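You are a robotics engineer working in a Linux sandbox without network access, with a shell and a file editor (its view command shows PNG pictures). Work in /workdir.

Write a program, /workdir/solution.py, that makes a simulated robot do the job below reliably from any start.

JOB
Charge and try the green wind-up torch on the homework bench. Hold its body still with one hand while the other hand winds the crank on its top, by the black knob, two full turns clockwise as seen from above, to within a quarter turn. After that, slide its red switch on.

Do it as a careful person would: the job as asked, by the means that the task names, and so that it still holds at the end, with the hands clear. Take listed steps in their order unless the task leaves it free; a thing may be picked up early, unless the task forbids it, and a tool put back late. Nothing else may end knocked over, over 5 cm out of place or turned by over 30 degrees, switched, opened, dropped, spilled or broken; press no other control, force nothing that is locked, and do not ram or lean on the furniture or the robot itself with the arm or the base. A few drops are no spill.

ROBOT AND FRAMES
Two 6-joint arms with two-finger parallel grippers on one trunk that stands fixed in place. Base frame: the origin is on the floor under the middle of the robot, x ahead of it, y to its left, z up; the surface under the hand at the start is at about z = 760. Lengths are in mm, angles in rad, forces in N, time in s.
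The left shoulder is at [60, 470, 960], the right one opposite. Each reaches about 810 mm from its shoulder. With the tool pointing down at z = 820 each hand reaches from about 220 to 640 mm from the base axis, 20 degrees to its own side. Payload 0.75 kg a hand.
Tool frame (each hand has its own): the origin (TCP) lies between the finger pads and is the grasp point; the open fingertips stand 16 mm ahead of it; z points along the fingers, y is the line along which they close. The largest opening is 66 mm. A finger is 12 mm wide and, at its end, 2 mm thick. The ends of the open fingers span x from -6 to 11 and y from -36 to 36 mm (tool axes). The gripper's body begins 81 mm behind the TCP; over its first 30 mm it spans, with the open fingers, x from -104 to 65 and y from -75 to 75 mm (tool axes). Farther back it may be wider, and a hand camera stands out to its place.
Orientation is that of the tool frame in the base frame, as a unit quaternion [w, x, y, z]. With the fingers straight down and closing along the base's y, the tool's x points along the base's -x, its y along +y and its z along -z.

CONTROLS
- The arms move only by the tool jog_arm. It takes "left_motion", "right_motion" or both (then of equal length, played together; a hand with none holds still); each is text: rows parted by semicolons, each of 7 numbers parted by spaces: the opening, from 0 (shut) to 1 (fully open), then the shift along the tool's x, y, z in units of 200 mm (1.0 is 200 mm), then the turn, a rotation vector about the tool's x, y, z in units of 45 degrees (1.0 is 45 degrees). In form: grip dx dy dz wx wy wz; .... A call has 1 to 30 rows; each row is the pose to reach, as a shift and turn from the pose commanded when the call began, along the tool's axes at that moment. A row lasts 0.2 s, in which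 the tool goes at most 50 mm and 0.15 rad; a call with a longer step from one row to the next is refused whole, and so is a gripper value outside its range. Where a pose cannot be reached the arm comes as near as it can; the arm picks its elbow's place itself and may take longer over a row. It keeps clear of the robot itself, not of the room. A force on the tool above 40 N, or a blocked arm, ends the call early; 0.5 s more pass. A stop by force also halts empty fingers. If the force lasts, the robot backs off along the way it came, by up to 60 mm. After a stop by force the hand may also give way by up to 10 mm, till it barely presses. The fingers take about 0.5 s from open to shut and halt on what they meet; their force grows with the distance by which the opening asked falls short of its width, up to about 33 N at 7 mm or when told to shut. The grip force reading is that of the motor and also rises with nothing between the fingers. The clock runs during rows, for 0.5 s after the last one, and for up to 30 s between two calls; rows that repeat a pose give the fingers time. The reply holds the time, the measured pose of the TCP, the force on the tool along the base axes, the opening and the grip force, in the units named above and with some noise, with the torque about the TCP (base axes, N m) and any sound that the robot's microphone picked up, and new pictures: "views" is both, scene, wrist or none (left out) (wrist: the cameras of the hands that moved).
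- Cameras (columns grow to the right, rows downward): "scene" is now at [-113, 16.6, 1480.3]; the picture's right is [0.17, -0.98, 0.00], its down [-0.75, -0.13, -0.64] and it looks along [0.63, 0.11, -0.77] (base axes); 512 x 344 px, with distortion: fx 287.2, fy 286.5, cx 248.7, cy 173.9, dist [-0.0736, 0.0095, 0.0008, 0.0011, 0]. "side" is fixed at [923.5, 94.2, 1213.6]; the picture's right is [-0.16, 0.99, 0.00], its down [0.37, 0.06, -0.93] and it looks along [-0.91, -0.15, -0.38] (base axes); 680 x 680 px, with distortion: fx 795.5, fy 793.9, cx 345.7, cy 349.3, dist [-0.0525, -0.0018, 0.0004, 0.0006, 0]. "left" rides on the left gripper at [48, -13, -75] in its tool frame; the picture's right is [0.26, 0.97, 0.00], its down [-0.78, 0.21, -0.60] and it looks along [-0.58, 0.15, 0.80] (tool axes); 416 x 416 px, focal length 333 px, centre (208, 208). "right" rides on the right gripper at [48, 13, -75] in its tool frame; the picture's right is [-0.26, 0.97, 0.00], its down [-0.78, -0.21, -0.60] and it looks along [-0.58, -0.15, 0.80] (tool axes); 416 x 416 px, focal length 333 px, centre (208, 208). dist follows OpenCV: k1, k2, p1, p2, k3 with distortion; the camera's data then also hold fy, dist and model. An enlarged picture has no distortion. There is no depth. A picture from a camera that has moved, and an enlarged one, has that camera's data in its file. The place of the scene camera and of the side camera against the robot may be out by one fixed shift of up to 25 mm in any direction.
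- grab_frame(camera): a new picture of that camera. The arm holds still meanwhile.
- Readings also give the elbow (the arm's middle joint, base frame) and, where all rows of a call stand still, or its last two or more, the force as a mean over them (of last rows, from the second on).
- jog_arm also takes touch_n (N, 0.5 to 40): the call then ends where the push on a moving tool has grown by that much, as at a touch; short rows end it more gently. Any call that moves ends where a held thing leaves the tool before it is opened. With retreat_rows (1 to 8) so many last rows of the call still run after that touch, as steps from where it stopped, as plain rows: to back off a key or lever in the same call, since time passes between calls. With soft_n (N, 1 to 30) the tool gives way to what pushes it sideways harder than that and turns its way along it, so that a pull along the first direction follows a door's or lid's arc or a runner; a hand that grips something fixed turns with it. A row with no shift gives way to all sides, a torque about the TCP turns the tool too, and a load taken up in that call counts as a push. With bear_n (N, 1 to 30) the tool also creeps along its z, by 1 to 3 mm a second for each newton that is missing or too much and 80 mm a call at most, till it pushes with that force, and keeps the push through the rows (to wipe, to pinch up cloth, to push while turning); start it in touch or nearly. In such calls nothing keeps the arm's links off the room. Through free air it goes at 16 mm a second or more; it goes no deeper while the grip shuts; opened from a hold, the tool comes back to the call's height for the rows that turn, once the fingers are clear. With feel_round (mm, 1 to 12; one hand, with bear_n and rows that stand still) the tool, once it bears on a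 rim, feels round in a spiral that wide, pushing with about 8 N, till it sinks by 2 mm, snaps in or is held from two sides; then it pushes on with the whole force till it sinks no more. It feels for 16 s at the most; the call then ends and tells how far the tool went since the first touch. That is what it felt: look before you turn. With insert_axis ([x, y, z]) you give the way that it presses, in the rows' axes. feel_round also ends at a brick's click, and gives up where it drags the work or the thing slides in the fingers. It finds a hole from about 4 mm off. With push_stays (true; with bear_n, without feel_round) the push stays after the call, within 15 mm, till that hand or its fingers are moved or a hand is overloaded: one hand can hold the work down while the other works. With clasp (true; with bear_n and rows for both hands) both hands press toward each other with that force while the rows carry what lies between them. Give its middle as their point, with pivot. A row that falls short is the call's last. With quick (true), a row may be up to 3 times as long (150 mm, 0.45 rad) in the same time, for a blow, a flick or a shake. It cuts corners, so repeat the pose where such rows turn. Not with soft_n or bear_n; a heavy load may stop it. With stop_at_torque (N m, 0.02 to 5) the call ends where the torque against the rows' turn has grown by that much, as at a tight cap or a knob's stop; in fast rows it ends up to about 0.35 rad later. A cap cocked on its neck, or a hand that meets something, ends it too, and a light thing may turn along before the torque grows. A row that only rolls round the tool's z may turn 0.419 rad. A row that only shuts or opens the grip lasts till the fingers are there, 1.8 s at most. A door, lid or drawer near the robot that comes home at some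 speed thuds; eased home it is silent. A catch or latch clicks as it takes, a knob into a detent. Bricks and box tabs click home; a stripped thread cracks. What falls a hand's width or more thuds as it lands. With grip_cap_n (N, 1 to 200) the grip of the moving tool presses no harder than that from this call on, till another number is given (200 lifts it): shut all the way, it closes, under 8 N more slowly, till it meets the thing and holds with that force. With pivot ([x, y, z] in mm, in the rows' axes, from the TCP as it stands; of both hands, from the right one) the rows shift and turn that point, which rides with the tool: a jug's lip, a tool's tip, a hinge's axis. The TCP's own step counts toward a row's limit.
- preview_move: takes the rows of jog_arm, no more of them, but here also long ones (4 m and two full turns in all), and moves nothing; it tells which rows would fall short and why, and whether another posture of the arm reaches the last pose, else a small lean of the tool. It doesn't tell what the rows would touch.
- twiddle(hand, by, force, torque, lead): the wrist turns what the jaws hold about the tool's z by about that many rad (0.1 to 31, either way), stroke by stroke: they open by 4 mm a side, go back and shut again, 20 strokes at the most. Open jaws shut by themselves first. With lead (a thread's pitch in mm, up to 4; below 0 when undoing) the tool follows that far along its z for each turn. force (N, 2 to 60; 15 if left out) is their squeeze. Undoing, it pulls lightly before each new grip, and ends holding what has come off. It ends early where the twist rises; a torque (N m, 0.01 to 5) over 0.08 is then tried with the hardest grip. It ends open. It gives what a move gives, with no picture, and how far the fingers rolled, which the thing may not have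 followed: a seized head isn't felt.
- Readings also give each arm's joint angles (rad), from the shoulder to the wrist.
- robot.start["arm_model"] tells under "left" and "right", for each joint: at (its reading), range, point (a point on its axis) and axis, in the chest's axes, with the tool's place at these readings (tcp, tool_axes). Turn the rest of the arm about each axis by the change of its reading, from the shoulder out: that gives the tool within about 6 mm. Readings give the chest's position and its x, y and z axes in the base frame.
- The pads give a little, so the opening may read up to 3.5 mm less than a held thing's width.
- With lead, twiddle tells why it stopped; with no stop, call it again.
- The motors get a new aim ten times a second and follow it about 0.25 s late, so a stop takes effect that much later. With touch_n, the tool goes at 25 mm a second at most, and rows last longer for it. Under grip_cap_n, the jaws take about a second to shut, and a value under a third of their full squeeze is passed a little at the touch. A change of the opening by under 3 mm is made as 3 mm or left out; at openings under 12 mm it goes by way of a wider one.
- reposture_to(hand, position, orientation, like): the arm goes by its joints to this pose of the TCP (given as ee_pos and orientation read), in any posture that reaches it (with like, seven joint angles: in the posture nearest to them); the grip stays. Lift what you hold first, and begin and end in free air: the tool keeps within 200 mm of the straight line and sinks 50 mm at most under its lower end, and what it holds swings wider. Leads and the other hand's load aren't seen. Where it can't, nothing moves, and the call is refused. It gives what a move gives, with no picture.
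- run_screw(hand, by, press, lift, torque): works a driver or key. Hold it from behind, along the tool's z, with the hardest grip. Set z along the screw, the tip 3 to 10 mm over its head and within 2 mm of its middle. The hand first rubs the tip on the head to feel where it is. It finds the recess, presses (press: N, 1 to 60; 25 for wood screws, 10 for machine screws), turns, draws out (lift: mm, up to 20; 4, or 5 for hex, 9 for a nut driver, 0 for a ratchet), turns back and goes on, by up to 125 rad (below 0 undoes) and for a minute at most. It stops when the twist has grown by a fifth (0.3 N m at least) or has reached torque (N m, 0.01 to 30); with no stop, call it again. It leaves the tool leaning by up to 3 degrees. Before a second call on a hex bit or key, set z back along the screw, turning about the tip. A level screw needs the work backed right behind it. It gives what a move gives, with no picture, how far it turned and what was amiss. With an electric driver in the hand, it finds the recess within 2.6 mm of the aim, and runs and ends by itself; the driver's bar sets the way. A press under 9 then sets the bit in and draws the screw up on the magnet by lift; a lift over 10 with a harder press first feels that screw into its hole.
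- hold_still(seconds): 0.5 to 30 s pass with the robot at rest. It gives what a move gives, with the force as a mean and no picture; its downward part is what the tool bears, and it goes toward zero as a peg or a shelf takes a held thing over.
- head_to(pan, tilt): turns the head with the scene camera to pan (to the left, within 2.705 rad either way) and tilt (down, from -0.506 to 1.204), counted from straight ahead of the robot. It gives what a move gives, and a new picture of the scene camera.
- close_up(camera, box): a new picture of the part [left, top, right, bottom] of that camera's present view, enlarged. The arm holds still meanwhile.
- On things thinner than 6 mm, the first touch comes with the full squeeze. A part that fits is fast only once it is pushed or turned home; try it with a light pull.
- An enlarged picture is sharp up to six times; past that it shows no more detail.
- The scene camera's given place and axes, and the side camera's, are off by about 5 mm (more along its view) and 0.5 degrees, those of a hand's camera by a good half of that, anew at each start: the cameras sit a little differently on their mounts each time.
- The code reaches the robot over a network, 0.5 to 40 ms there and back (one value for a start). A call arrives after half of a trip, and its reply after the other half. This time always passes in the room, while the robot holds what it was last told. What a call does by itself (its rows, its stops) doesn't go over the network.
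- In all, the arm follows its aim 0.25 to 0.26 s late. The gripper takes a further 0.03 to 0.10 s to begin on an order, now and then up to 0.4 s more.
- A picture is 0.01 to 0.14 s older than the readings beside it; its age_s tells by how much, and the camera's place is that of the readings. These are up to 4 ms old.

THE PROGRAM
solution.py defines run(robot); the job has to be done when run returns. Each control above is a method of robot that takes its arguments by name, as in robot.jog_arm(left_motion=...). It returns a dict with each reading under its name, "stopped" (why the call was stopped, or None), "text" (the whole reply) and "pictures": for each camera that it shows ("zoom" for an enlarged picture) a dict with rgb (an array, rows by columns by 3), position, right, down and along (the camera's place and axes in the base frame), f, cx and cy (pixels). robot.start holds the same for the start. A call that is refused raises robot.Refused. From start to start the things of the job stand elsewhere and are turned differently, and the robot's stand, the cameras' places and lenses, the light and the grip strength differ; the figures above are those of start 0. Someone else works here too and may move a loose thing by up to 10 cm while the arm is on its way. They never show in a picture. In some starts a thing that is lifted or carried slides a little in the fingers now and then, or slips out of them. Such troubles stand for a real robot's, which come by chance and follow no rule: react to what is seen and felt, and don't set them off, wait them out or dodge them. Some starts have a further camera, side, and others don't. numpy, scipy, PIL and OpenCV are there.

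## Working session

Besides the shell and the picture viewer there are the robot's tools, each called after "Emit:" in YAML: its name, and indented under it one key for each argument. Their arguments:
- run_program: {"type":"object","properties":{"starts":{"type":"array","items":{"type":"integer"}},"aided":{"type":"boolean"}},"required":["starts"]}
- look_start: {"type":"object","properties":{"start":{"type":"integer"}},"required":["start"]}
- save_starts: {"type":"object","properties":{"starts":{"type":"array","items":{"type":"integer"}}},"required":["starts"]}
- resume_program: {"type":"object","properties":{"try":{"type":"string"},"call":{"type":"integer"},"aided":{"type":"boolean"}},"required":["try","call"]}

Start 0 reads:
t: 0.0
left_ee_pos: [272.2, 101.2, 1075.4]
left_orientation: [-0.002, 0.0, 1.0, 0.005]
left_contact_force: [-0.2, -0.3, -0.1]
left_wrist_torque: [0.01, 0.01, -0.02]
left_finger_gap: 66.0
left_grasp_force: 0.0
left_joint angles: [1.049, 0.243, 0.0, 1.201, 0.0, 1.709, 1.047]
left_elbow: [125.0, 356.7, 1236.8]
right_ee_pos: [331.2, -125.3, 1037.6]
right_orientation: [-0.003, -0.001, 1.0, -0.004]
right_contact_force: [-0.5, 0.4, -0.3]
right_wrist_torque: [-0.03, 0.01, -0.03]
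right_finger_gap: 66.0
right_grasp_force: 0.0
right_joint angles: [0.904, 0.283, 0.0, 1.269, 0.0, 1.602, 0.902]
right_elbow: [146.9, -359.0, 1231.0]
chest position: [-0.1, -0.2, 960.0]
chest axes: [[1.0, 0.0, 0.0], [0.0, 1.0, 0.0], [0.0, 0.0, 1.0]]
head pan, tilt: [0.175, 0.873]
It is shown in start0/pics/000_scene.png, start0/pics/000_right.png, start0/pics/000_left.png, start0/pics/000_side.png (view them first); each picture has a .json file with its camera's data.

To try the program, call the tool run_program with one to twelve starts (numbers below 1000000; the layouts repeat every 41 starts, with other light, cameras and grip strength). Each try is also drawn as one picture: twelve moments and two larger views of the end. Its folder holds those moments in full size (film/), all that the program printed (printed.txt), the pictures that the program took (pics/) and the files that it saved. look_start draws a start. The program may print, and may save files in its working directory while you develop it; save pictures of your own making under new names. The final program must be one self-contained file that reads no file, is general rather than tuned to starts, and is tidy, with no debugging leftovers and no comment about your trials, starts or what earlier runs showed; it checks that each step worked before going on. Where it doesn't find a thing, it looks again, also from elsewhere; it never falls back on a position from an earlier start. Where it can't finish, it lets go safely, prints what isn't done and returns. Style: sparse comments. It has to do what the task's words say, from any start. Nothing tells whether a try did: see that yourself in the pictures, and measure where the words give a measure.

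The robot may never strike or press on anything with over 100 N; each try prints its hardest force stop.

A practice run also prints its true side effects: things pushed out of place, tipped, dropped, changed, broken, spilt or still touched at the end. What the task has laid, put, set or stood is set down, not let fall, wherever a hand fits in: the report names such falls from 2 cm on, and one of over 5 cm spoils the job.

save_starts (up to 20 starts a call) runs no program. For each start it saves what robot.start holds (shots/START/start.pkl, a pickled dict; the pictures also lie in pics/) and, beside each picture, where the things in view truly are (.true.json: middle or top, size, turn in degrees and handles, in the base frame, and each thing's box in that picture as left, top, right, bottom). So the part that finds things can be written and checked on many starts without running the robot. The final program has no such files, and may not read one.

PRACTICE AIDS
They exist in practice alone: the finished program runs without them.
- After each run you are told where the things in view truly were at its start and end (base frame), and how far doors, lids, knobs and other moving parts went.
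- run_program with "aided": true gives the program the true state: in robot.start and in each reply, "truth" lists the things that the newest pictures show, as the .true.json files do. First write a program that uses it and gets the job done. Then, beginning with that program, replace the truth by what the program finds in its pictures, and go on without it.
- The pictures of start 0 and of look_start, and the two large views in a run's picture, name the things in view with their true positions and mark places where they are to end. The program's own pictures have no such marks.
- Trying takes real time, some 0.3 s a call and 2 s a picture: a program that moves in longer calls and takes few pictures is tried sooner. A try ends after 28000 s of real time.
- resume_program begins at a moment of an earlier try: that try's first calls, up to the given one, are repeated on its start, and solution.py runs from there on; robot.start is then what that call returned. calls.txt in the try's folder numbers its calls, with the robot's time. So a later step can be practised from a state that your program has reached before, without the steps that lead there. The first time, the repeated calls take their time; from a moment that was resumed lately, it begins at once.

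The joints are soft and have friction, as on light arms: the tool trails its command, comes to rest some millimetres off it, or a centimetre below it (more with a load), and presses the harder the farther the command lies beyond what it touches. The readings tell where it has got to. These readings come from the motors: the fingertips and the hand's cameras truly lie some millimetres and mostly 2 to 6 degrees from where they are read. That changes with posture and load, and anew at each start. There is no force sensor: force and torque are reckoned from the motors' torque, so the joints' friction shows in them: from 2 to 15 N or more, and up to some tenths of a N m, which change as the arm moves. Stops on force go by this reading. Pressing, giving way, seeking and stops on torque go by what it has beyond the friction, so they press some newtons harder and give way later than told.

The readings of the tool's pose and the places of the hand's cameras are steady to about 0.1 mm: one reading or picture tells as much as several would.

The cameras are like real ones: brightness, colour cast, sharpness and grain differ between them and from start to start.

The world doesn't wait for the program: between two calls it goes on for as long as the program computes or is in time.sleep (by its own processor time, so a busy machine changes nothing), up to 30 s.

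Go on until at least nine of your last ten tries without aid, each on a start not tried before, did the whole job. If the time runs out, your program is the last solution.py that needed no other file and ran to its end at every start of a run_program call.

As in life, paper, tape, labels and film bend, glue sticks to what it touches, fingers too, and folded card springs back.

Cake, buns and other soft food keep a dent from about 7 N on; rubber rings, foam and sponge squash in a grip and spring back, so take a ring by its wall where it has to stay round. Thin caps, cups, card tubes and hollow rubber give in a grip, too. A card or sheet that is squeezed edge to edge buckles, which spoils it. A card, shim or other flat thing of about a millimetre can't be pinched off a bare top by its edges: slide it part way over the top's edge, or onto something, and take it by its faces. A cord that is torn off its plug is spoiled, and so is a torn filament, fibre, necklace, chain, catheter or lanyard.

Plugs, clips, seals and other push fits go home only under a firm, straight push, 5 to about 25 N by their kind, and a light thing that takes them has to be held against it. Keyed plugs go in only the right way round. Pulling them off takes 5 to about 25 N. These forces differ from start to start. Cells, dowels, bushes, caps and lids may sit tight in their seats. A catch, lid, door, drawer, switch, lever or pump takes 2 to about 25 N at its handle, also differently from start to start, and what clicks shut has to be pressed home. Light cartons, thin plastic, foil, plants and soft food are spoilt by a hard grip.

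```bash
cd /workdir; ls -laR . | head -60; cat start0/pics/*.json; nproc; free -g; python3 -c "import cv2, numpy, scipy; print(cv2.__version__, numpy.__version__, scipy.__version__)"
```

```text
.:
total 16
drwxr-xr-x  4 agent agent 4096 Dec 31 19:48 .
drwxr-xr-x 22 root  root  4096 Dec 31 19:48 ..
drwxr-xr-x  2 agent agent 4096 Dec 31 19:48 pics
drwxr-xr-x  3 agent agent 4096 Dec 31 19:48 start0

./pics:
total 8
drwxr-xr-x 2 agent agent 4096 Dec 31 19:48 .
drwxr-xr-x 4 agent agent 4096 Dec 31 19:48 ..

./start0:
total 12
drwxr-xr-x 3 agent agent 4096 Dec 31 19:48 .
drwxr-xr-x 4 agent agent 4096 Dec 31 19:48 ..
drwxr-xr-x 2 agent agent 4096 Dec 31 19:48 pics

./start0/pics:
total 1336
drwxr-xr-x 2 agent agent   4096 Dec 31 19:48 .
drwxr-xr-x 3 agent agent   4096 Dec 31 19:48 ..
-rw-r--r-- 1 agent agent    194 Jan  1  1970 000_left.json
-rw-r--r-- 1 agent agent 236571 Jan  1  1970 000_left.png
-rw-r--r-- 1 agent agent    197 Jan  1  1970 000_right.json
-rw-r--r-- 1 agent agent 251430 Jan  1  1970 000_right.png
-rw-r--r-- 1 agent agent    273 Jan  1  1970 000_scene.json
-rw-r--r-- 1 agent agent 240949 Jan  1  1970 000_scene.png
-rw-r--r-- 1 agent agent    272 Jan  1  1970 000_side.json
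-rw-r--r-- 1 agent agent 608420 Jan  1  1970 000_side.png
{"position": [224.3, 88.1, 1149.9], "right": [-0.2573, 0.9663, 0.0112], "down": [0.7778, 0.2002, 0.5959], "along": [0.5735, 0.162, -0.8031], "f": 333.0, "cx": 208.0, "cy": 208.0, "age_s": 0.077}{"position": [282.9, -111.5, 1112.0], "right": [0.2529, 0.9675, -0.0097], "down": [0.7802, -0.198, 0.5933], "along": [0.572, -0.1576, -0.8049], "f": 333.0, "cx": 208.0, "cy": 208.0, "age_s": 0.093}{"position": [-113.0, 16.6, 1480.3], "right": [0.1734, -0.9848, 0.0], "down": [-0.7539, -0.1328, -0.6434], "along": [0.6336, 0.1116, -0.7655], "f": 287.2, "cx": 248.7, "cy": 173.9, "fy": 286.5, "dist": [-0.0736, 0.0095, 0.0008, 0.0011, 0], "model": "radial", "age_s": 0.09}{"position": [923.5, 94.2, 1213.6], "right": [-0.158, 0.9874, 0.0], "down": [0.3738, 0.0598, -0.9256], "along": [-0.914, -0.1462, -0.3786], "f": 795.5, "cx": 345.7, "cy": 349.3, "fy": 793.9, "dist": [-0.0525, -0.0018, 0.0004, 0.0006, 0], "model": "radial", "age_s": 0.099}2
               total        used        free      shared  buff/cache   available
Mem:               3           0           3           0           0           3
Swap:              0           0           0
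4.12.0 2.3.5 1.16.1
```

View /workdir/start0/pics/000_scene.png

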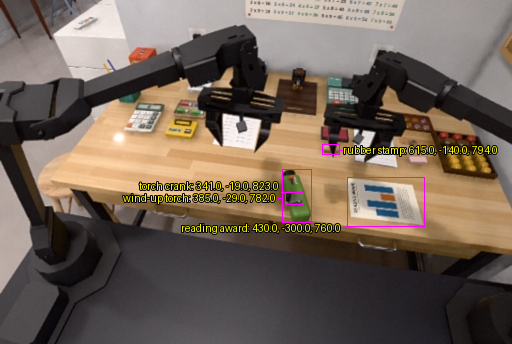

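View /workdir/start0/pics/000_side.png

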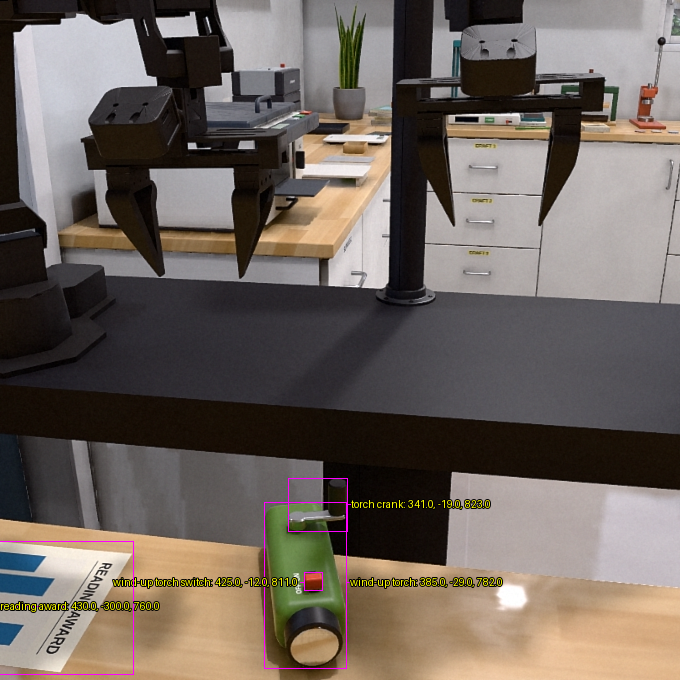

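View /workdir/start0/pics/000_left.png

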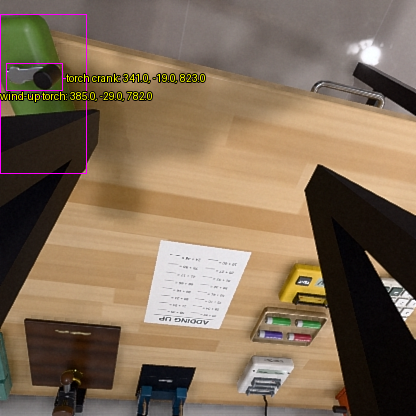

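View /workdir/start0/pics/000_right.png

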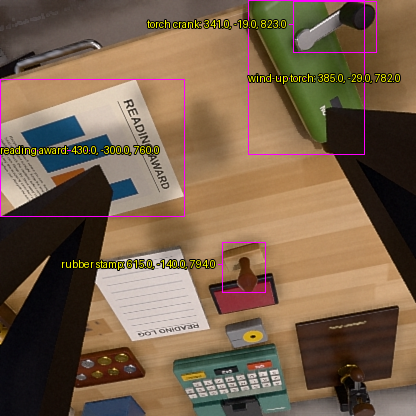

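Emit:
save_starts:
  starts: [0,1,2,3,4,5,6,7,8,9,10,11,12,13,14,15,16,17,18,19]

```text
shots/0: start.pkl, pics/000_scene.true.json, pics/000_right.true.json, pics/000_left.true.json, pics/000_side.true.json
shots/1: start.pkl, pics/000_scene.true.json, pics/000_right.true.json, pics/000_left.true.json, pics/000_side.true.json
shots/2: start.pkl, pics/000_scene.true.json, pics/000_right.true.json, pics/000_left.true.json, pics/000_side.true.json
shots/3: start.pkl, pics/000_scene.true.json, pics/000_right.true.json, pics/000_left.true.json, pics/000_side.true.json
shots/4: start.pkl, pics/000_scene.true.json, pics/000_right.true.json, pics/000_left.true.json, pics/000_side.true.json
shots/5: start.pkl, pics/000_scene.true.json, pics/000_right.true.json, pics/000_left.true.json, pics/000_side.true.json
shots/6: start.pkl, pics/000_scene.true.json, pics/000_right.true.json, pics/000_left.true.json, pics/000_side.true.json
shots/7: start.pkl, pics/000_scene.true.json, pics/000_right.true.json, pics/000_left.true.json, pics/000_side.true.json
shots/8: start.pkl, pics/000_scene.true.json, pics/000_right.true.json, pics/000_left.true.json, pics/000_side.true.json
shots/9: start.pkl, pics/000_scene.true.json, pics/000_right.true.json, pics/000_left.true.json, pics/000_side.true.json
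shots/10: start.pkl, pics/000_scene.true.json, pics/000_right.true.json, pics/000_left.true.json, pics/000_side.true.json
shots/11: start.pkl, pics/000_scene.true.json, pics/000_right.true.json, pics/000_left.true.json, pics/000_side.true.json
shots/12: start.pkl, pics/000_scene.true.json, pics/000_right.true.json, pics/000_left.true.json, pics/000_side.true.json
shots/13: start.pkl, pics/000_scene.true.json, pics/000_right.true.json, pics/000_left.true.json, pics/000_side.true.json
shots/14: start.pkl, pics/000_scene.true.json, pics/000_right.true.json, pics/000_left.true.json, pics/000_side.true.json
shots/15: start.pkl, pics/000_scene.true.json, pics/000_right.true.json, pics/000_left.true.json, pics/000_side.true.json
shots/16: start.pkl, pics/000_scene.true.json, pics/000_right.true.json, pics/000_left.true.json, pics/000_side.true.json
shots/17: start.pkl, pics/000_scene.true.json, pics/000_right.true.json, pics/000_left.true.json, pics/000_side.true.json
shots/18: start.pkl, pics/000_scene.true.json, pics/000_right.true.json, pics/000_left.true.json, pics/000_side.true.json
shots/19: start.pkl, pics/000_scene.true.json, pics/000_right.true.json, pics/000_left.true.json, pics/000_side.true.json
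```

Emit:
look_start:
  start: 1

```text
t: 0.0
left_ee_pos: [315.4, 161.7, 1069.9]
left_orientation: [-0.003, 0.001, 1.0, 0.004]
left_contact_force: [-1.3, -0.4, 0.5]
left_wrist_torque: [-0.03, -0.01, -0.02]
left_finger_gap: 66.0
left_grasp_force: 0.0
left_joint angles: [0.878, 0.148, 0.0, 1.349, 0.002, 1.655, 0.876]
left_elbow: [125.9, 390.1, 1247.9]
right_ee_pos: [272.2, -98.6, 1085.3]
right_orientation: [-0.003, -0.001, 1.0, -0.005]
right_contact_force: [1.0, 0.8, 0.2]
right_wrist_torque: [-0.05, 0.06, -0.01]
right_finger_gap: 66.0
right_grasp_force: 0.0
right_joint angles: [1.051, 0.26, 0.0, 1.143, 0.002, 1.752, 1.049]
right_elbow: [126.9, -353.0, 1234.9]
chest position: [-0.0, 0.1, 959.9]
chest axes: [[1.0, -0.0002, 0.0], [0.0002, 1.0, 0.0], [0.0, 0.0, 1.0]]
head pan, tilt: [0.159, 0.735]
pictures: runs/002_start1/pics/000_scene.png, runs/002_start1/pics/000_right.png, runs/002_start1/pics/000_left.png, runs/002_start1/pics/000_side.png
```

```bash
cd /workdir; cat shots/0/pics/*.true.json; echo; python3 -c "
import pickle
d=pickle.load(open('shots/0/start.pkl','rb'))
for k,v in d.items():
    if k=='pictures':
        for c,p in v.items(): print(c,{a:(b if a!='rgb' else b.shape) for a,b in p.items()})
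    else: print(repr(k),':',v)
"
```

```text
{"time_s": 0.0, "things": [{"name": "wind-up torch", "centre": [385.0, -29.0, 782.0], "size": [167.0, 55.0, 45.0], "yaw": -162.0, "tilt": 0, "foot_top_z": [760.0, 805.0], "box": [0, 14, 86, 173]}, {"name": "torch crank", "centre": [341.0, -19.0, 823.0], "handles": [[338.0, -8.0, 834.0]], "moves": "turns", "axis": [0.0, 0.0, -1.0], "pivot": [348.0, -41.0, 805.0], "now": -0.0, "shut_open": [0.0, 360.0], "box": [6, 63, 62, 90]}, {"name": "wind-up torch switch", "centre": [425.0, -12.0, 811.0], "handles": [[425.0, -12.0, 812.0]], "moves": "slides", "axis": [-0.95, -0.31, 0.0], "now": 0.0, "shut_open": [0.0, 14.0]}, {"name": "reading award", "centre": [430.0, -300.0, 760.0], "corners": [[508.0, -402.0, 760.0], [500.0, -192.0, 760.0], [352.0, -198.0, 760.0], [360.0, -408.0, 760.0]], "top_z": 760.0, "own_corners": [[360.0, -408.0, 760.0], [508.0, -402.0, 760.0], [500.0, -192.0, 760.0], [352.0, -198.0, 760.0]], "lies_open": 1.0}, {"name": "rubber stamp", "centre": [615.0, -140.0, 794.0], "size": [54.0, 28.0, 68.0], "yaw": -85.0, "tilt": 0, "foot_top_z": [760.0, 828.0]}]}{"time_s": 0.0, "things": [{"name": "wind-up torch", "centre": [385.0, -29.0, 782.0], "size": [167.0, 55.0, 45.0], "yaw": -162.0, "tilt": 0, "foot_top_z": [760.0, 805.0], "box": [248, 0, 364, 154]}, {"name": "torch crank", "centre": [341.0, -19.0, 823.0], "handles": [[338.0, -8.0, 834.0]], "moves": "turns", "axis": [0.0, 0.0, -1.0], "pivot": [348.0, -41.0, 805.0], "now": -0.0, "shut_open": [0.0, 360.0], "box": [293, 1, 376, 52]}, {"name": "wind-up torch switch", "centre": [425.0, -12.0, 811.0], "handles": [[425.0, -12.0, 812.0]], "moves": "slides", "axis": [-0.95, -0.31, 0.0], "now": 0.0, "shut_open": [0.0, 14.0]}, {"name": "reading award", "centre": [430.0, -300.0, 760.0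], "corners": [[508.0, -402.0, 760.0], [500.0, -192.0, 760.0], [352.0, -198.0, 760.0], [360.0, -408.0, 760.0]], "top_z": 760.0, "own_corners": [[360.0, -408.0, 760.0], [508.0, -402.0, 760.0], [500.0, -192.0, 760.0], [352.0, -198.0, 760.0]], "lies_open": 1.0, "box": [0, 79, 184, 216]}, {"name": "rubber stamp", "centre": [615.0, -140.0, 794.0], "size": [54.0, 28.0, 68.0], "yaw": -85.0, "tilt": 0, "foot_top_z": [760.0, 828.0], "box": [222, 242, 265, 292]}]}{"time_s": 0.0, "things": [{"name": "wind-up torch", "centre": [385.0, -29.0, 782.0], "size": [167.0, 55.0, 45.0], "yaw": -162.0, "tilt": 0, "foot_top_z": [760.0, 805.0], "box": [282, 169, 311, 222]}, {"name": "torch crank", "centre": [341.0, -19.0, 823.0], "handles": [[338.0, -8.0, 834.0]], "moves": "turns", "axis": [0.0, 0.0, -1.0], "pivot": [348.0, -41.0, 805.0], "now": -0.0, "shut_open": [0.0, 360.0], "box": [285, 192, 303, 204]}, {"name": "wind-up torch switch", "centre": [425.0, -12.0, 811.0], "handles": [[425.0, -12.0, 812.0]], "moves": "slides", "axis": [-0.95, -0.31, 0.0], "now": 0.0, "shut_open": [0.0, 14.0]}, {"name": "reading award", "centre": [430.0, -300.0, 760.0], "corners": [[508.0, -402.0, 760.0], [500.0, -192.0, 760.0], [352.0, -198.0, 760.0], [360.0, -408.0, 760.0]], "top_z": 760.0, "own_corners": [[360.0, -408.0, 760.0], [508.0, -402.0, 760.0], [500.0, -192.0, 760.0], [352.0, -198.0, 760.0]], "lies_open": 1.0, "box": [347, 177, 424, 226]}, {"name": "rubber stamp", "centre": [615.0, -140.0, 794.0], "size": [54.0, 28.0, 68.0], "yaw": -85.0, "tilt": 0, "foot_top_z": [760.0, 828.0], "box": [322, 144, 339, 154]}]}{"time_s": 0.0, "things": [{"name": "wind-up torch", "centre": [385.0, -29.0, 782.0], "size": [167.0, 55.0, 45.0], "yaw": -162.0, "tilt": 0, "foot_top_z": [760.0, 805.0], "box": [264, 502, 346, 668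]}, {"name": "torch crank", "centre": [341.0, -19.0, 823.0], "handles": [[338.0, -8.0, 834.0]], "moves": "turns", "axis": [0.0, 0.0, -1.0], "pivot": [348.0, -41.0, 805.0], "now": -0.0, "shut_open": [0.0, 360.0], "box": [288, 478, 347, 531]}, {"name": "wind-up torch switch", "centre": [425.0, -12.0, 811.0], "handles": [[425.0, -12.0, 812.0]], "moves": "slides", "axis": [-0.95, -0.31, 0.0], "now": 0.0, "shut_open": [0.0, 14.0], "box": [304, 572, 322, 590]}, {"name": "reading award", "centre": [430.0, -300.0, 760.0], "corners": [[508.0, -402.0, 760.0], [500.0, -192.0, 760.0], [352.0, -198.0, 760.0], [360.0, -408.0, 760.0]], "top_z": 760.0, "own_corners": [[360.0, -408.0, 760.0], [508.0, -402.0, 760.0], [500.0, -192.0, 760.0], [352.0, -198.0, 760.0]], "lies_open": 1.0, "box": [-7, 541, 133, 674]}, {"name": "rubber stamp", "centre": [615.0, -140.0, 794.0], "size": [54.0, 28.0, 68.0], "yaw": -85.0, "tilt": 0, "foot_top_z": [760.0, 828.0]}]}
'stopped' : None
'text' : t: 0.0
left_ee_pos: [272.2, 101.2, 1075.4]
left_orientation: [-0.002, 0.0, 1.0, 0.005]
left_contact_force: [-0.2, -0.3, -0.1]
left_wrist_torque: [0.01, 0.01, -0.02]
left_finger_gap: 66.0
left_grasp_force: 0.0
left_joint angles: [1.049, 0.243, 0.0, 1.201, 0.0, 1.709, 1.047]
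left_elbow: [125.0, 356.7, 1236.8]
right_ee_pos: [331.2, -125.3, 1037.6]
right_orientation: [-0.003, -0.001, 1.0, -0.004]
right_contact_force: [-0.5, 0.4, -0.3]
right_wrist_torque: [-0.03, 0.01, -0.03]
right_finger_gap: 66.0
right_grasp_force: 0.0
right_joint angles: [0.904, 0.283, 0.0, 1.269, 0.0, 1.602, 0.902]
right_elbow: [146.9, -359.0, 1231.0]
chest position: [-0.1, -0.2, 960.0]
chest axes: [[1.0, 0.0, 0.0], [0.0, 1.0, 0.0], [0.0, 0.0, 1.0]]
head pan, tilt: [0.175, 0.873]
't' : 0.0
'left_ee_pos' : [272.2, 101.2, 1075.4]
'left_orientation' : [-0.002, 0.0, 1.0, 0.005]
'left_contact_force' : [-0.2, -0.3, -0.1]
'left_wrist_torque' : [0.01, 0.01, -0.02]
'left_finger_gap' : 66.0
'left_grasp_force' : 0.0
'left_joint angles' : [1.049, 0.243, 0.0, 1.201, 0.0, 1.709, 1.047]
'left_elbow' : [125.0, 356.7, 1236.8]
'right_ee_pos' : [331.2, -125.3, 1037.6]
'right_orientation' : [-0.003, -0.001, 1.0, -0.004]
'right_contact_force' : [-0.5, 0.4, -0.3]
'right_wrist_torque' : [-0.03, 0.01, -0.03]
'right_finger_gap' : 66.0
'right_grasp_force' : 0.0
'right_joint angles' : [0.904, 0.283, 0.0, 1.269, 0.0, 1.602, 0.902]
'right_elbow' : [146.9, -359.0, 1231.0]
'chest position' : [-0.1, -0.2, 960.0]
'chest axes' : [[1.0, 0.0, 0.0], [0.0, 1.0, 0.0], [0.0, 0.0, 1.0]]
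'head pan, tilt' : [0.175, 0.873]
scene {'position': array([-113. ,   16.6, 1480.3]), 'right': array([ 0.1734, -0.9848,  0.    ]), 'down': array([-0.7539, -0.1328, -0.6434]), 'along': array([ 0.6336,  0.1116, -0.7655]), 'f': 287.2, 'cx': 248.7, 'cy': 173.9, 'fy': 286.5, 'dist': array([-0.0736,  0.0095,  0.0008,  0.0011,  0.    ]), 'model': 'radial', 'age_s': 0.09, 'rgb': (344, 512, 3)}
right {'position': array([ 282.9, -111.5, 1112. ]), 'right': array([ 0.2529,  0.9675, -0.0097]), 'down': array([ 0.7802, -0.198 ,  0.5933]), 'along': array([ 0.572 , -0.1576, -0.8049]), 'f': 333.0, 'cx': 208.0, 'cy': 208.0, 'age_s': 0.093, 'rgb': (416, 416, 3)}
left {'position': array([ 224.3,   88.1, 1149.9]), 'right': array([-0.2573,  0.9663,  0.0112]), 'down': array([0.7778, 0.2002, 0.5959]), 'along': array([ 0.5735,  0.162 , -0.8031]), 'f': 333.0, 'cx': 208.0, 'cy': 208.0, 'age_s': 0.077, 'rgb': (416, 416, 3)}
side {'position': array([ 923.5,   94.2, 1213.6]), 'right': array([-0.158 ,  0.9874,  0.    ]), 'down': array([ 0.3738,  0.0598, -0.9256]), 'along': array([-0.914 , -0.1462, -0.3786]), 'f': 795.5, 'cx': 345.7, 'cy': 349.3, 'fy': 793.9, 'dist': array([-0.0525, -0.0018,  0.0004,  0.0006,  0.    ]), 'model': 'radial', 'age_s': 0.099, 'rgb': (680, 680, 3)}
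'arm_model' : {'left': {'at': [1.04929, 0.24278, 0.0, 1.20009, -0.00087, 1.70938, 1.04807], 'range': [[-3.05433, 3.05433], [-1.81514, 1.22173], [0.0, 0.0], [0.03491, 3.10669], [-3.05433, 3.05433], [-1.8326, 2.19911], [-3.05433, 3.05433]], 'point': [[60.0, 470.0, -48.0], [60.0, 470.0, 0.0], [60.0, 470.0, 0.0], [124.7, 357.3, 276.9], [223.6, 185.3, 302.4], [273.0, 99.3, 315.1], [272.5, 100.4, 210.4]], 'axis': [[0.0, 0.0, -1.0], [0.867, 0.4982, 0.0], [0.0, 0.0, 0.0], [0.867, 0.4982, 0.0], [-0.4942, 0.86, -0.1275], [0.867, 0.4983, 0.0008], [0.0046, -0.0096, 0.9999]], 'slides': [False, False, False, False, False, False, False], 'tcp': [272.2, 101.3, 115.4], 'tool_axes': [[-1.0, 0.0003, 0.0038], [0.0003, 1.0, 0.0096], [-0.0038, 0.0096, -0.9999]]}, 'right': {'at': [0.90408, 0.28327, 0.0, 1.26816, 0.0, 1.60204, 0.90199], 'range': [[-3.05433, 3.05433], [-1.81514, 1.22173], [0.0, 0.0], [0.03491, 3.10669], [-3.05433, 3.05433], [-1.8326, 2.19911], [-3.05433, 3.05433]], 'point': [[60.0, -470.0, -48.1], [60.0, -470.0, 0.0], [60.0, -470.0, 0.0], [147.2, -359.2, 271.4], [270.9, -202.0, 275.3], [332.7, -123.5, 277.2], [331.9, -124.4, 172.5]], 'axis': [[0.0, 0.0, 1.0], [-0.7859, 0.6184, 0.0], [0.0, 0.0, 0.0], [-0.7859, 0.6184, 0.0], [0.6183, 0.7857, 0.0195], [-0.7859, 0.6184, -0.0001], [-0.0073, -0.0094, -0.9999]], 'slides': [False, False, False, False, False, False, False], 'tcp': [331.3, -125.3, 77.5], 'tool_axes': [[-1.0, -0.0013, 0.0065], [-0.0013, 1.0, -0.0094], [-0.0065, -0.0094, -0.9999]]}}
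```

```bash
cd /workdir; mkdir -p dev; cat > dev/mont.py <<'E'
import sys, cv2, numpy as np
def mont(files, out, cols=4, size=None):
    ims=[cv2.imread(f) if isinstance(f,str) else f for f in files]
    ims=[i for i in ims if i is not None]
    if size: ims=[cv2.resize(i,(size,int(size*i.shape[0]/i.shape[1])),interpolation=cv2.INTER_AREA if size<i.shape[1] else cv2.INTER_CUBIC) for i in ims]
    h=max(i.shape[0] for i in ims); w=max(i.shape[1] for i in ims)
    rows=(len(ims)+cols-1)//cols
    M=np.zeros((rows*h,cols*w,3),np.uint8)
    for k,i in enumerate(ims):
        r,c=divmod(k,cols); M[r*h:r*h+i.shape[0],c*w:c*w+i.shape[1]]=i
    cv2.imwrite(out,M)
if __name__=='__main__':
    mont(sys.argv[4:],sys.argv[1],int(sys.argv[2]),int(sys.argv[3]) or None)
E
python3 dev/mont.py dev/m.png 4 0 $(for i in $(seq 0 19); do echo shots/$i/pics/000_scene.png; done)
python3 - <<'E'
import json,glob
for i in range(20):
    seen={}
    for f in glob.glob(f'/workdir/shots/{i}/pics/*.true.json'):
        d=json.load(open(f))
        things=d if isinstance(d,list) else d.get('things',d)
        for t in things: seen[t['name']]=t
    print(i)
    for n,t in seen.items():
        if 'torch' in n: print('   ',{k:v for k,v in t.items() if k!='box'})
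    print('     others',[ (n,t.get('middle',t.get('top'))) for n,t in seen.items() if 'torch' not in n])
E
```

```text
0
    {'name': 'wind-up torch', 'centre': [385.0, -29.0, 782.0], 'size': [167.0, 55.0, 45.0], 'yaw': -162.0, 'tilt': 0, 'foot_top_z': [760.0, 805.0]}
    {'name': 'torch crank', 'centre': [341.0, -19.0, 823.0], 'handles': [[338.0, -8.0, 834.0]], 'moves': 'turns', 'axis': [0.0, 0.0, -1.0], 'pivot': [348.0, -41.0, 805.0], 'now': -0.0, 'shut_open': [0.0, 360.0]}
    {'name': 'wind-up torch switch', 'centre': [425.0, -12.0, 811.0], 'handles': [[425.0, -12.0, 812.0]], 'moves': 'slides', 'axis': [-0.95, -0.31, 0.0], 'now': 0.0, 'shut_open': [0.0, 14.0]}
     others [('reading award', None), ('rubber stamp', None)]
1
    {'name': 'wind-up torch', 'centre': [436.0, 60.0, 782.0], 'size': [167.0, 55.0, 45.0], 'yaw': 81.0, 'tilt': 0, 'foot_top_z': [760.0, 805.0]}
    {'name': 'torch crank', 'centre': [465.0, 94.0, 823.0], 'handles': [[476.0, 92.0, 834.0]], 'moves': 'turns', 'axis': [0.0, 0.0, -1.0], 'pivot': [442.0, 98.0, 805.0], 'now': 0.0, 'shut_open': [0.0, 360.0]}
    {'name': 'wind-up torch switch', 'centre': [433.0, 16.0, 811.0], 'handles': [[433.0, 16.0, 812.0]], 'moves': 'slides', 'axis': [0.15, 0.99, 0.0], 'now': 0.0, 'shut_open': [0.0, 14.0]}
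     others [('battery tester key', None), ('reading award', None), ('rubber stamp', None), ('sums worksheet', None), ('battery tester', None)]
2
    {'name': 'wind-up torch', 'centre': [525.0, -38.0, 782.0], 'size': [167.0, 55.0, 45.0], 'yaw': -118.0, 'tilt': 0, 'foot_top_z': [760.0, 805.0]}
    {'name': 'torch crank', 'centre': [486.0, -61.0, 823.0], 'handles': [[476.0, -55.0, 834.0]], 'moves': 'turns', 'axis': [0.0, 0.0, -1.0], 'pivot': [507.0, -71.0, 805.0], 'now': 0.0, 'shut_open': [0.0, 360.0]}
    {'name': 'wind-up torch switch', 'centre': [542.0, 3.0, 811.0], 'handles': [[542.0, 3.0, 812.0]], 'moves': 'slides', 'axis': [-0.47, -0.88, 0.0], 'now': 0.0, 'shut_open': [0.0, 14.0]}
     others [('reading award', None), ('rubber stamp', None)]
3
    {'name': 'wind-up torch', 'centre': [393.0, -39.0, 782.0], 'size': [167.0, 55.0, 45.0], 'yaw': 149.0, 'tilt': 0, 'foot_top_z': [760.0, 805.0]}
    {'name': 'torch crank', 'centre': [372.0, 0.0, 823.0], 'handles': [[378.0, 10.0, 834.0]], 'moves': 'turns', 'axis': [0.0, 0.0, -1.0], 'pivot': [360.0, -20.0, 805.0], 'now': 0.0, 'shut_open': [0.0, 360.0]}
    {'name': 'wind-up torch switch', 'centre': [433.0, -58.0, 811.0], 'handles': [[433.0, -58.0, 812.0]], 'moves': 'slides', 'axis': [-0.86, 0.51, 0.0], 'now': 0.0, 'shut_open': [0.0, 14.0]}
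     others [('reading award', None), ('rubber stamp', None), ('reading log pad', None), ('big pink eraser', None), ('red ink pad', None), ('hundreds rod bottom bead', None), ('hundreds rod third bead', None), ('yellow tape cassette', None), ('hundreds rod second bead', None), ('hundreds rod top bead', None)]
4
    {'name': 'wind-up torch', 'centre': [426.0, 59.0, 782.0], 'size': [167.0, 55.0, 45.0], 'yaw': -133.0, 'tilt': 0, 'foot_top_z': [760.0, 805.0]}
    {'name': 'torch crank', 'centre': [383.0, 47.0, 823.0], 'handles': [[374.0, 55.0, 834.0]], 'moves': 'turns', 'axis': [0.0, 0.0, -1.0], 'pivot': [399.0, 31.0, 805.0], 'now': 0.0, 'shut_open': [0.0, 360.0]}
    {'name': 'wind-up torch switch', 'centre': [453.0, 94.0, 811.0], 'handles': [[453.0, 94.0, 812.0]], 'moves': 'slides', 'axis': [-0.69, -0.73, 0.0], 'now': 0.0, 'shut_open': [0.0, 14.0]}
     others [('battery tester key', None), ('battery tester', None), ('calculator plus key', None), ('calculator equals key', None), ('calculator minus key', None), ('calculator zero key', None), ('calculator three key', None), ('calculator times key', None), ('calculator two key', None), ('calculator clear key', None), ('calculator six key', None), ('calculator divide key', None), ('rechargeable battery', None)]
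5
    {'name': 'wind-up torch', 'centre': [379.0, -461.0, 782.0], 'size': [167.0, 55.0, 45.0], 'yaw': -39.0, 'tilt': 0, 'foot_top_z': [760.0, 805.0]}
    {'name': 'torch crank', 'centre': [394.0, -503.0, 823.0], 'handles': [[387.0, -512.0, 834.0]], 'moves': 'turns', 'axis': [0.0, 0.0, -1.0], 'pivot': [409.0, -485.0, 805.0], 'now': 0.0, 'shut_open': [0.0, 360.0]}
    {'name': 'wind-up torch switch', 'centre': [342.0, -437.0, 811.0], 'handles': [[342.0, -437.0, 812.0]], 'moves': 'slides', 'axis': [0.78, -0.63, 0.0], 'now': 0.0, 'shut_open': [0.0, 14.0]}
     others [('rubber stamp', None), ('reading award', None)]
6
    {'name': 'wind-up torch', 'centre': [454.0, -70.0, 782.0], 'size': [167.0, 55.0, 45.0], 'yaw': -49.0, 'tilt': 0, 'foot_top_z': [760.0, 805.0]}
    {'name': 'torch crank', 'centre': [462.0, -114.0, 823.0], 'handles': [[453.0, -122.0, 834.0]], 'moves': 'turns', 'axis': [0.0, 0.0, -1.0], 'pivot': [479.0, -99.0, 805.0], 'now': 0.0, 'shut_open': [0.0, 360.0]}
    {'name': 'wind-up torch switch', 'centre': [423.0, -39.0, 811.0], 'handles': [[423.0, -39.0, 812.0]], 'moves': 'slides', 'axis': [0.65, -0.76, 0.0], 'now': 0.0, 'shut_open': [0.0, 14.0]}
     others [('reading award', None), ('rubber stamp', None), ('reading log pad', None)]
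7
    {'name': 'wind-up torch', 'centre': [405.0, 78.0, 782.0], 'size': [167.0, 55.0, 45.0], 'yaw': 147.0, 'tilt': 0, 'foot_top_z': [760.0, 805.0]}
    {'name': 'torch crank', 'centre': [385.0, 119.0, 823.0], 'handles': [[392.0, 129.0, 834.0]], 'moves': 'turns', 'axis': [0.0, 0.0, -1.0], 'pivot': [373.0, 99.0, 805.0], 'now': 0.0, 'shut_open': [0.0, 360.0]}
    {'name': 'wind-up torch switch', 'centre': [444.0, 58.0, 811.0], 'handles': [[444.0, 58.0, 812.0]], 'moves': 'slides', 'axis': [-0.84, 0.54, 0.0], 'now': 0.0, 'shut_open': [0.0, 14.0]}
     others [('reading award', None)]
8
    {'name': 'wind-up torch', 'centre': [537.0, -41.0, 782.0], 'size': [167.0, 55.0, 45.0], 'yaw': -118.0, 'tilt': 0, 'foot_top_z': [760.0, 805.0]}
    {'name': 'torch crank', 'centre': [498.0, -65.0, 823.0], 'handles': [[488.0, -59.0, 834.0]], 'moves': 'turns', 'axis': [0.0, 0.0, -1.0], 'pivot': [519.0, -76.0, 805.0], 'now': 0.0, 'shut_open': [0.0, 360.0]}
    {'name': 'wind-up torch switch', 'centre': [554.0, -1.0, 811.0], 'handles': [[554.0, -1.0, 812.0]], 'moves': 'slides', 'axis': [-0.47, -0.88, 0.0], 'now': 0.0, 'shut_open': [0.0, 14.0]}
     others [('reading award', None), ('rubber stamp', None), ('battery tester key', None), ('sums worksheet', None)]
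9
    {'name': 'wind-up torch', 'centre': [536.0, 18.0, 782.0], 'size': [167.0, 55.0, 45.0], 'yaw': -88.0, 'tilt': 0, 'foot_top_z': [760.0, 805.0]}
    {'name': 'torch crank', 'centre': [514.0, -21.0, 823.0], 'handles': [[502.0, -21.0, 834.0]], 'moves': 'turns', 'axis': [0.0, 0.0, -1.0], 'pivot': [537.0, -20.0, 805.0], 'now': 0.0, 'shut_open': [0.0, 360.0]}
    {'name': 'wind-up torch switch', 'centre': [530.0, 62.0, 811.0], 'handles': [[530.0, 62.0, 812.0]], 'moves': 'slides', 'axis': [0.04, -1.0, 0.0], 'now': 0.0, 'shut_open': [0.0, 14.0]}
     others [('battery tester key', None), ('reading award', None)]
10
    {'name': 'wind-up torch', 'centre': [431.0, 159.0, 782.0], 'size': [167.0, 55.0, 45.0], 'yaw': 34.0, 'tilt': 0, 'foot_top_z': [760.0, 805.0]}
    {'name': 'torch crank', 'centre': [476.0, 161.0, 823.0], 'handles': [[482.0, 152.0, 834.0]], 'moves': 'turns', 'axis': [0.0, 0.0, -1.0], 'pivot': [463.0, 181.0, 805.0], 'now': 0.0, 'shut_open': [0.0, 360.0]}
    {'name': 'wind-up torch switch', 'centre': [397.0, 132.0, 811.0], 'handles': [[397.0, 132.0, 812.0]], 'moves': 'slides', 'axis': [0.83, 0.56, 0.0], 'now': 0.0, 'shut_open': [0.0, 14.0]}
     others [('reading award', None), ('rubber stamp', None)]
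11
    {'name': 'wind-up torch', 'centre': [427.0, -112.0, 782.0], 'size': [167.0, 55.0, 45.0], 'yaw': 0.0, 'tilt': 0, 'foot_top_z': [760.0, 805.0]}
    {'name': 'torch crank', 'centre': [466.0, -135.0, 823.0], 'handles': [[466.0, -147.0, 834.0]], 'moves': 'turns', 'axis': [0.0, 0.0, -1.0], 'pivot': [466.0, -112.0, 805.0], 'now': 0.0, 'shut_open': [0.0, 360.0]}
    {'name': 'wind-up torch switch', 'centre': [384.0, -116.0, 811.0], 'handles': [[384.0, -116.0, 812.0]], 'moves': 'slides', 'axis': [1.0, 0.01, 0.0], 'now': 0.0, 'shut_open': [0.0, 14.0]}
     others [('reading award', None)]
12
    {'name': 'wind-up torch', 'centre': [350.0, 23.0, 782.0], 'size': [167.0, 55.0, 45.0], 'yaw': 91.0, 'tilt': 0, 'foot_top_z': [760.0, 805.0]}
    {'name': 'torch crank', 'centre': [372.0, 62.0, 823.0], 'handles': [[384.0, 62.0, 834.0]], 'moves': 'turns', 'axis': [0.0, 0.0, -1.0], 'pivot': [349.0, 61.0, 805.0], 'now': 0.0, 'shut_open': [0.0, 360.0]}
    {'name': 'wind-up torch switch', 'centre': [355.0, -21.0, 811.0], 'handles': [[355.0, -21.0, 812.0]], 'moves': 'slides', 'axis': [-0.02, 1.0, 0.0], 'now': 0.0, 'shut_open': [0.0, 14.0]}
     others [('battery tester key', None), ('battery tester', None), ('rubber stamp', None), ('sums worksheet', None), ('calculator plus key', None), ('calculator minus key', None), ('calculator equals key', None), ('rechargeable battery', None), ('red ink pad', None), ('calculator three key', None), ('calculator times key', None), ('calculator zero key', None), ('reading award', None)]
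13
    {'name': 'wind-up torch', 'centre': [372.0, 129.0, 782.0], 'size': [167.0, 55.0, 45.0], 'yaw': 159.0, 'tilt': 0, 'foot_top_z': [760.0, 805.0]}
    {'name': 'torch crank', 'centre': [344.0, 164.0, 823.0], 'handles': [[348.0, 175.0, 834.0]], 'moves': 'turns', 'axis': [0.0, 0.0, -1.0], 'pivot': [336.0, 143.0, 805.0], 'now': 0.0, 'shut_open': [0.0, 360.0]}
    {'name': 'wind-up torch switch', 'centre': [414.0, 117.0, 811.0], 'handles': [[414.0, 117.0, 812.0]], 'moves': 'slides', 'axis': [-0.94, 0.35, 0.0], 'now': 0.0, 'shut_open': [0.0, 14.0]}
     others [('battery tester key', None), ('battery tester', None), ('calculator plus key', None), ('rubber stamp', None), ('calculator equals key', None), ('calculator minus key', None), ('calculator zero key', None), ('calculator three key', None), ('calculator times key', None), ('calculator clear key', None), ('calculator two key', None)]
14
    {'name': 'wind-up torch', 'centre': [383.0, -64.0, 782.0], 'size': [167.0, 55.0, 45.0], 'yaw': 146.0, 'tilt': 0, 'foot_top_z': [760.0, 805.0]}
    {'name': 'torch crank', 'centre': [364.0, -23.0, 823.0], 'handles': [[371.0, -13.0, 834.0]], 'moves': 'turns', 'axis': [0.0, 0.0, -1.0], 'pivot': [351.0, -42.0, 805.0], 'now': 0.0, 'shut_open': [0.0, 360.0]}
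    {'name': 'wind-up torch switch', 'centre': [421.0, -85.0, 811.0], 'handles': [[421.0, -85.0, 812.0]], 'moves': 'slides', 'axis': [-0.83, 0.56, 0.0], 'now': 0.0, 'shut_open': [0.0, 14.0]}
     others [('rubber stamp', None), ('reading award', None), ('sums worksheet', None), ('battery tester key', None), ('red ink pad', None), ('battery tester', None), ('reading log pad', None)]
15
    {'name': 'wind-up torch', 'centre': [490.0, 69.0, 782.0], 'size': [167.0, 55.0, 45.0], 'yaw': -109.0, 'tilt': 0, 'foot_top_z': [760.0, 805.0]}
    {'name': 'torch crank', 'centre': [455.0, 40.0, 823.0], 'handles': [[444.0, 44.0, 834.0]], 'moves': 'turns', 'axis': [0.0, 0.0, -1.0], 'pivot': [477.0, 33.0, 805.0], 'now': 0.0, 'shut_open': [0.0, 360.0]}
    {'name': 'wind-up torch switch', 'centre': [500.0, 111.0, 811.0], 'handles': [[500.0, 111.0, 812.0]], 'moves': 'slides', 'axis': [-0.32, -0.95, 0.0], 'now': 0.0, 'shut_open': [0.0, 14.0]}
     others [('reading award', None), ('rubber stamp', None)]
16
    {'name': 'wind-up torch', 'centre': [513.0, -25.0, 782.0], 'size': [167.0, 55.0, 45.0], 'yaw': -39.0, 'tilt': 0, 'foot_top_z': [760.0, 805.0]}
    {'name': 'torch crank', 'centre': [529.0, -67.0, 823.0], 'handles': [[521.0, -76.0, 834.0]], 'moves': 'turns', 'axis': [0.0, 0.0, -1.0], 'pivot': [543.0, -49.0, 805.0], 'now': 0.0, 'shut_open': [0.0, 360.0]}
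    {'name': 'wind-up torch switch', 'centre': [477.0, 0.0, 811.0], 'handles': [[477.0, 0.0, 812.0]], 'moves': 'slides', 'axis': [0.78, -0.63, 0.0], 'now': 0.0, 'shut_open': [0.0, 14.0]}
     others [('reading award', None)]
17
    {'name': 'wind-up torch', 'centre': [455.0, -44.0, 782.0], 'size': [167.0, 55.0, 45.0], 'yaw': 31.0, 'tilt': 0, 'foot_top_z': [760.0, 805.0]}
    {'name': 'torch crank', 'centre': [500.0, -44.0, 823.0], 'handles': [[506.0, -55.0, 834.0]], 'moves': 'turns', 'axis': [0.0, 0.0, -1.0], 'pivot': [488.0, -25.0, 805.0], 'now': 0.0, 'shut_open': [0.0, 360.0]}
    {'name': 'wind-up torch switch', 'centre': [420.0, -70.0, 811.0], 'handles': [[420.0, -70.0, 812.0]], 'moves': 'slides', 'axis': [0.86, 0.52, 0.0], 'now': 0.0, 'shut_open': [0.0, 14.0]}
     others [('battery tester key', None), ('sums worksheet', None), ('reading award', None)]
18
    {'name': 'wind-up torch', 'centre': [466.0, 100.0, 782.0], 'size': [167.0, 55.0, 45.0], 'yaw': 150.0, 'tilt': 0, 'foot_top_z': [760.0, 805.0]}
    {'name': 'torch crank', 'centre': [445.0, 139.0, 823.0], 'handles': [[451.0, 149.0, 834.0]], 'moves': 'turns', 'axis': [0.0, 0.0, -1.0], 'pivot': [433.0, 119.0, 805.0], 'now': 0.0, 'shut_open': [0.0, 360.0]}
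    {'name': 'wind-up torch switch', 'centre': [506.0, 81.0, 811.0], 'handles': [[506.0, 81.0, 812.0]], 'moves': 'slides', 'axis': [-0.87, 0.5, 0.0], 'now': 0.0, 'shut_open': [0.0, 14.0]}
     others [('reading award', None), ('rubber stamp', None)]
19
    {'name': 'wind-up torch', 'centre': [362.0, -27.0, 782.0], 'size': [167.0, 55.0, 45.0], 'yaw': 117.0, 'tilt': 0, 'foot_top_z': [760.0, 805.0]}
    {'name': 'torch crank', 'centre': [365.0, 18.0, 823.0], 'handles': [[375.0, 24.0, 834.0]], 'moves': 'turns', 'axis': [0.0, 0.0, -1.0], 'pivot': [344.0, 8.0, 805.0], 'now': 0.0, 'shut_open': [0.0, 360.0]}
    {'name': 'wind-up torch switch', 'centre': [385.0, -63.0, 811.0], 'handles': [[385.0, -63.0, 812.0]], 'moves': 'slides', 'axis': [-0.46, 0.89, 0.0], 'now': 0.0, 'shut_open': [0.0, 14.0]}
     others [('reading award', None), ('rubber stamp', None), ('red ink pad', None)]
```

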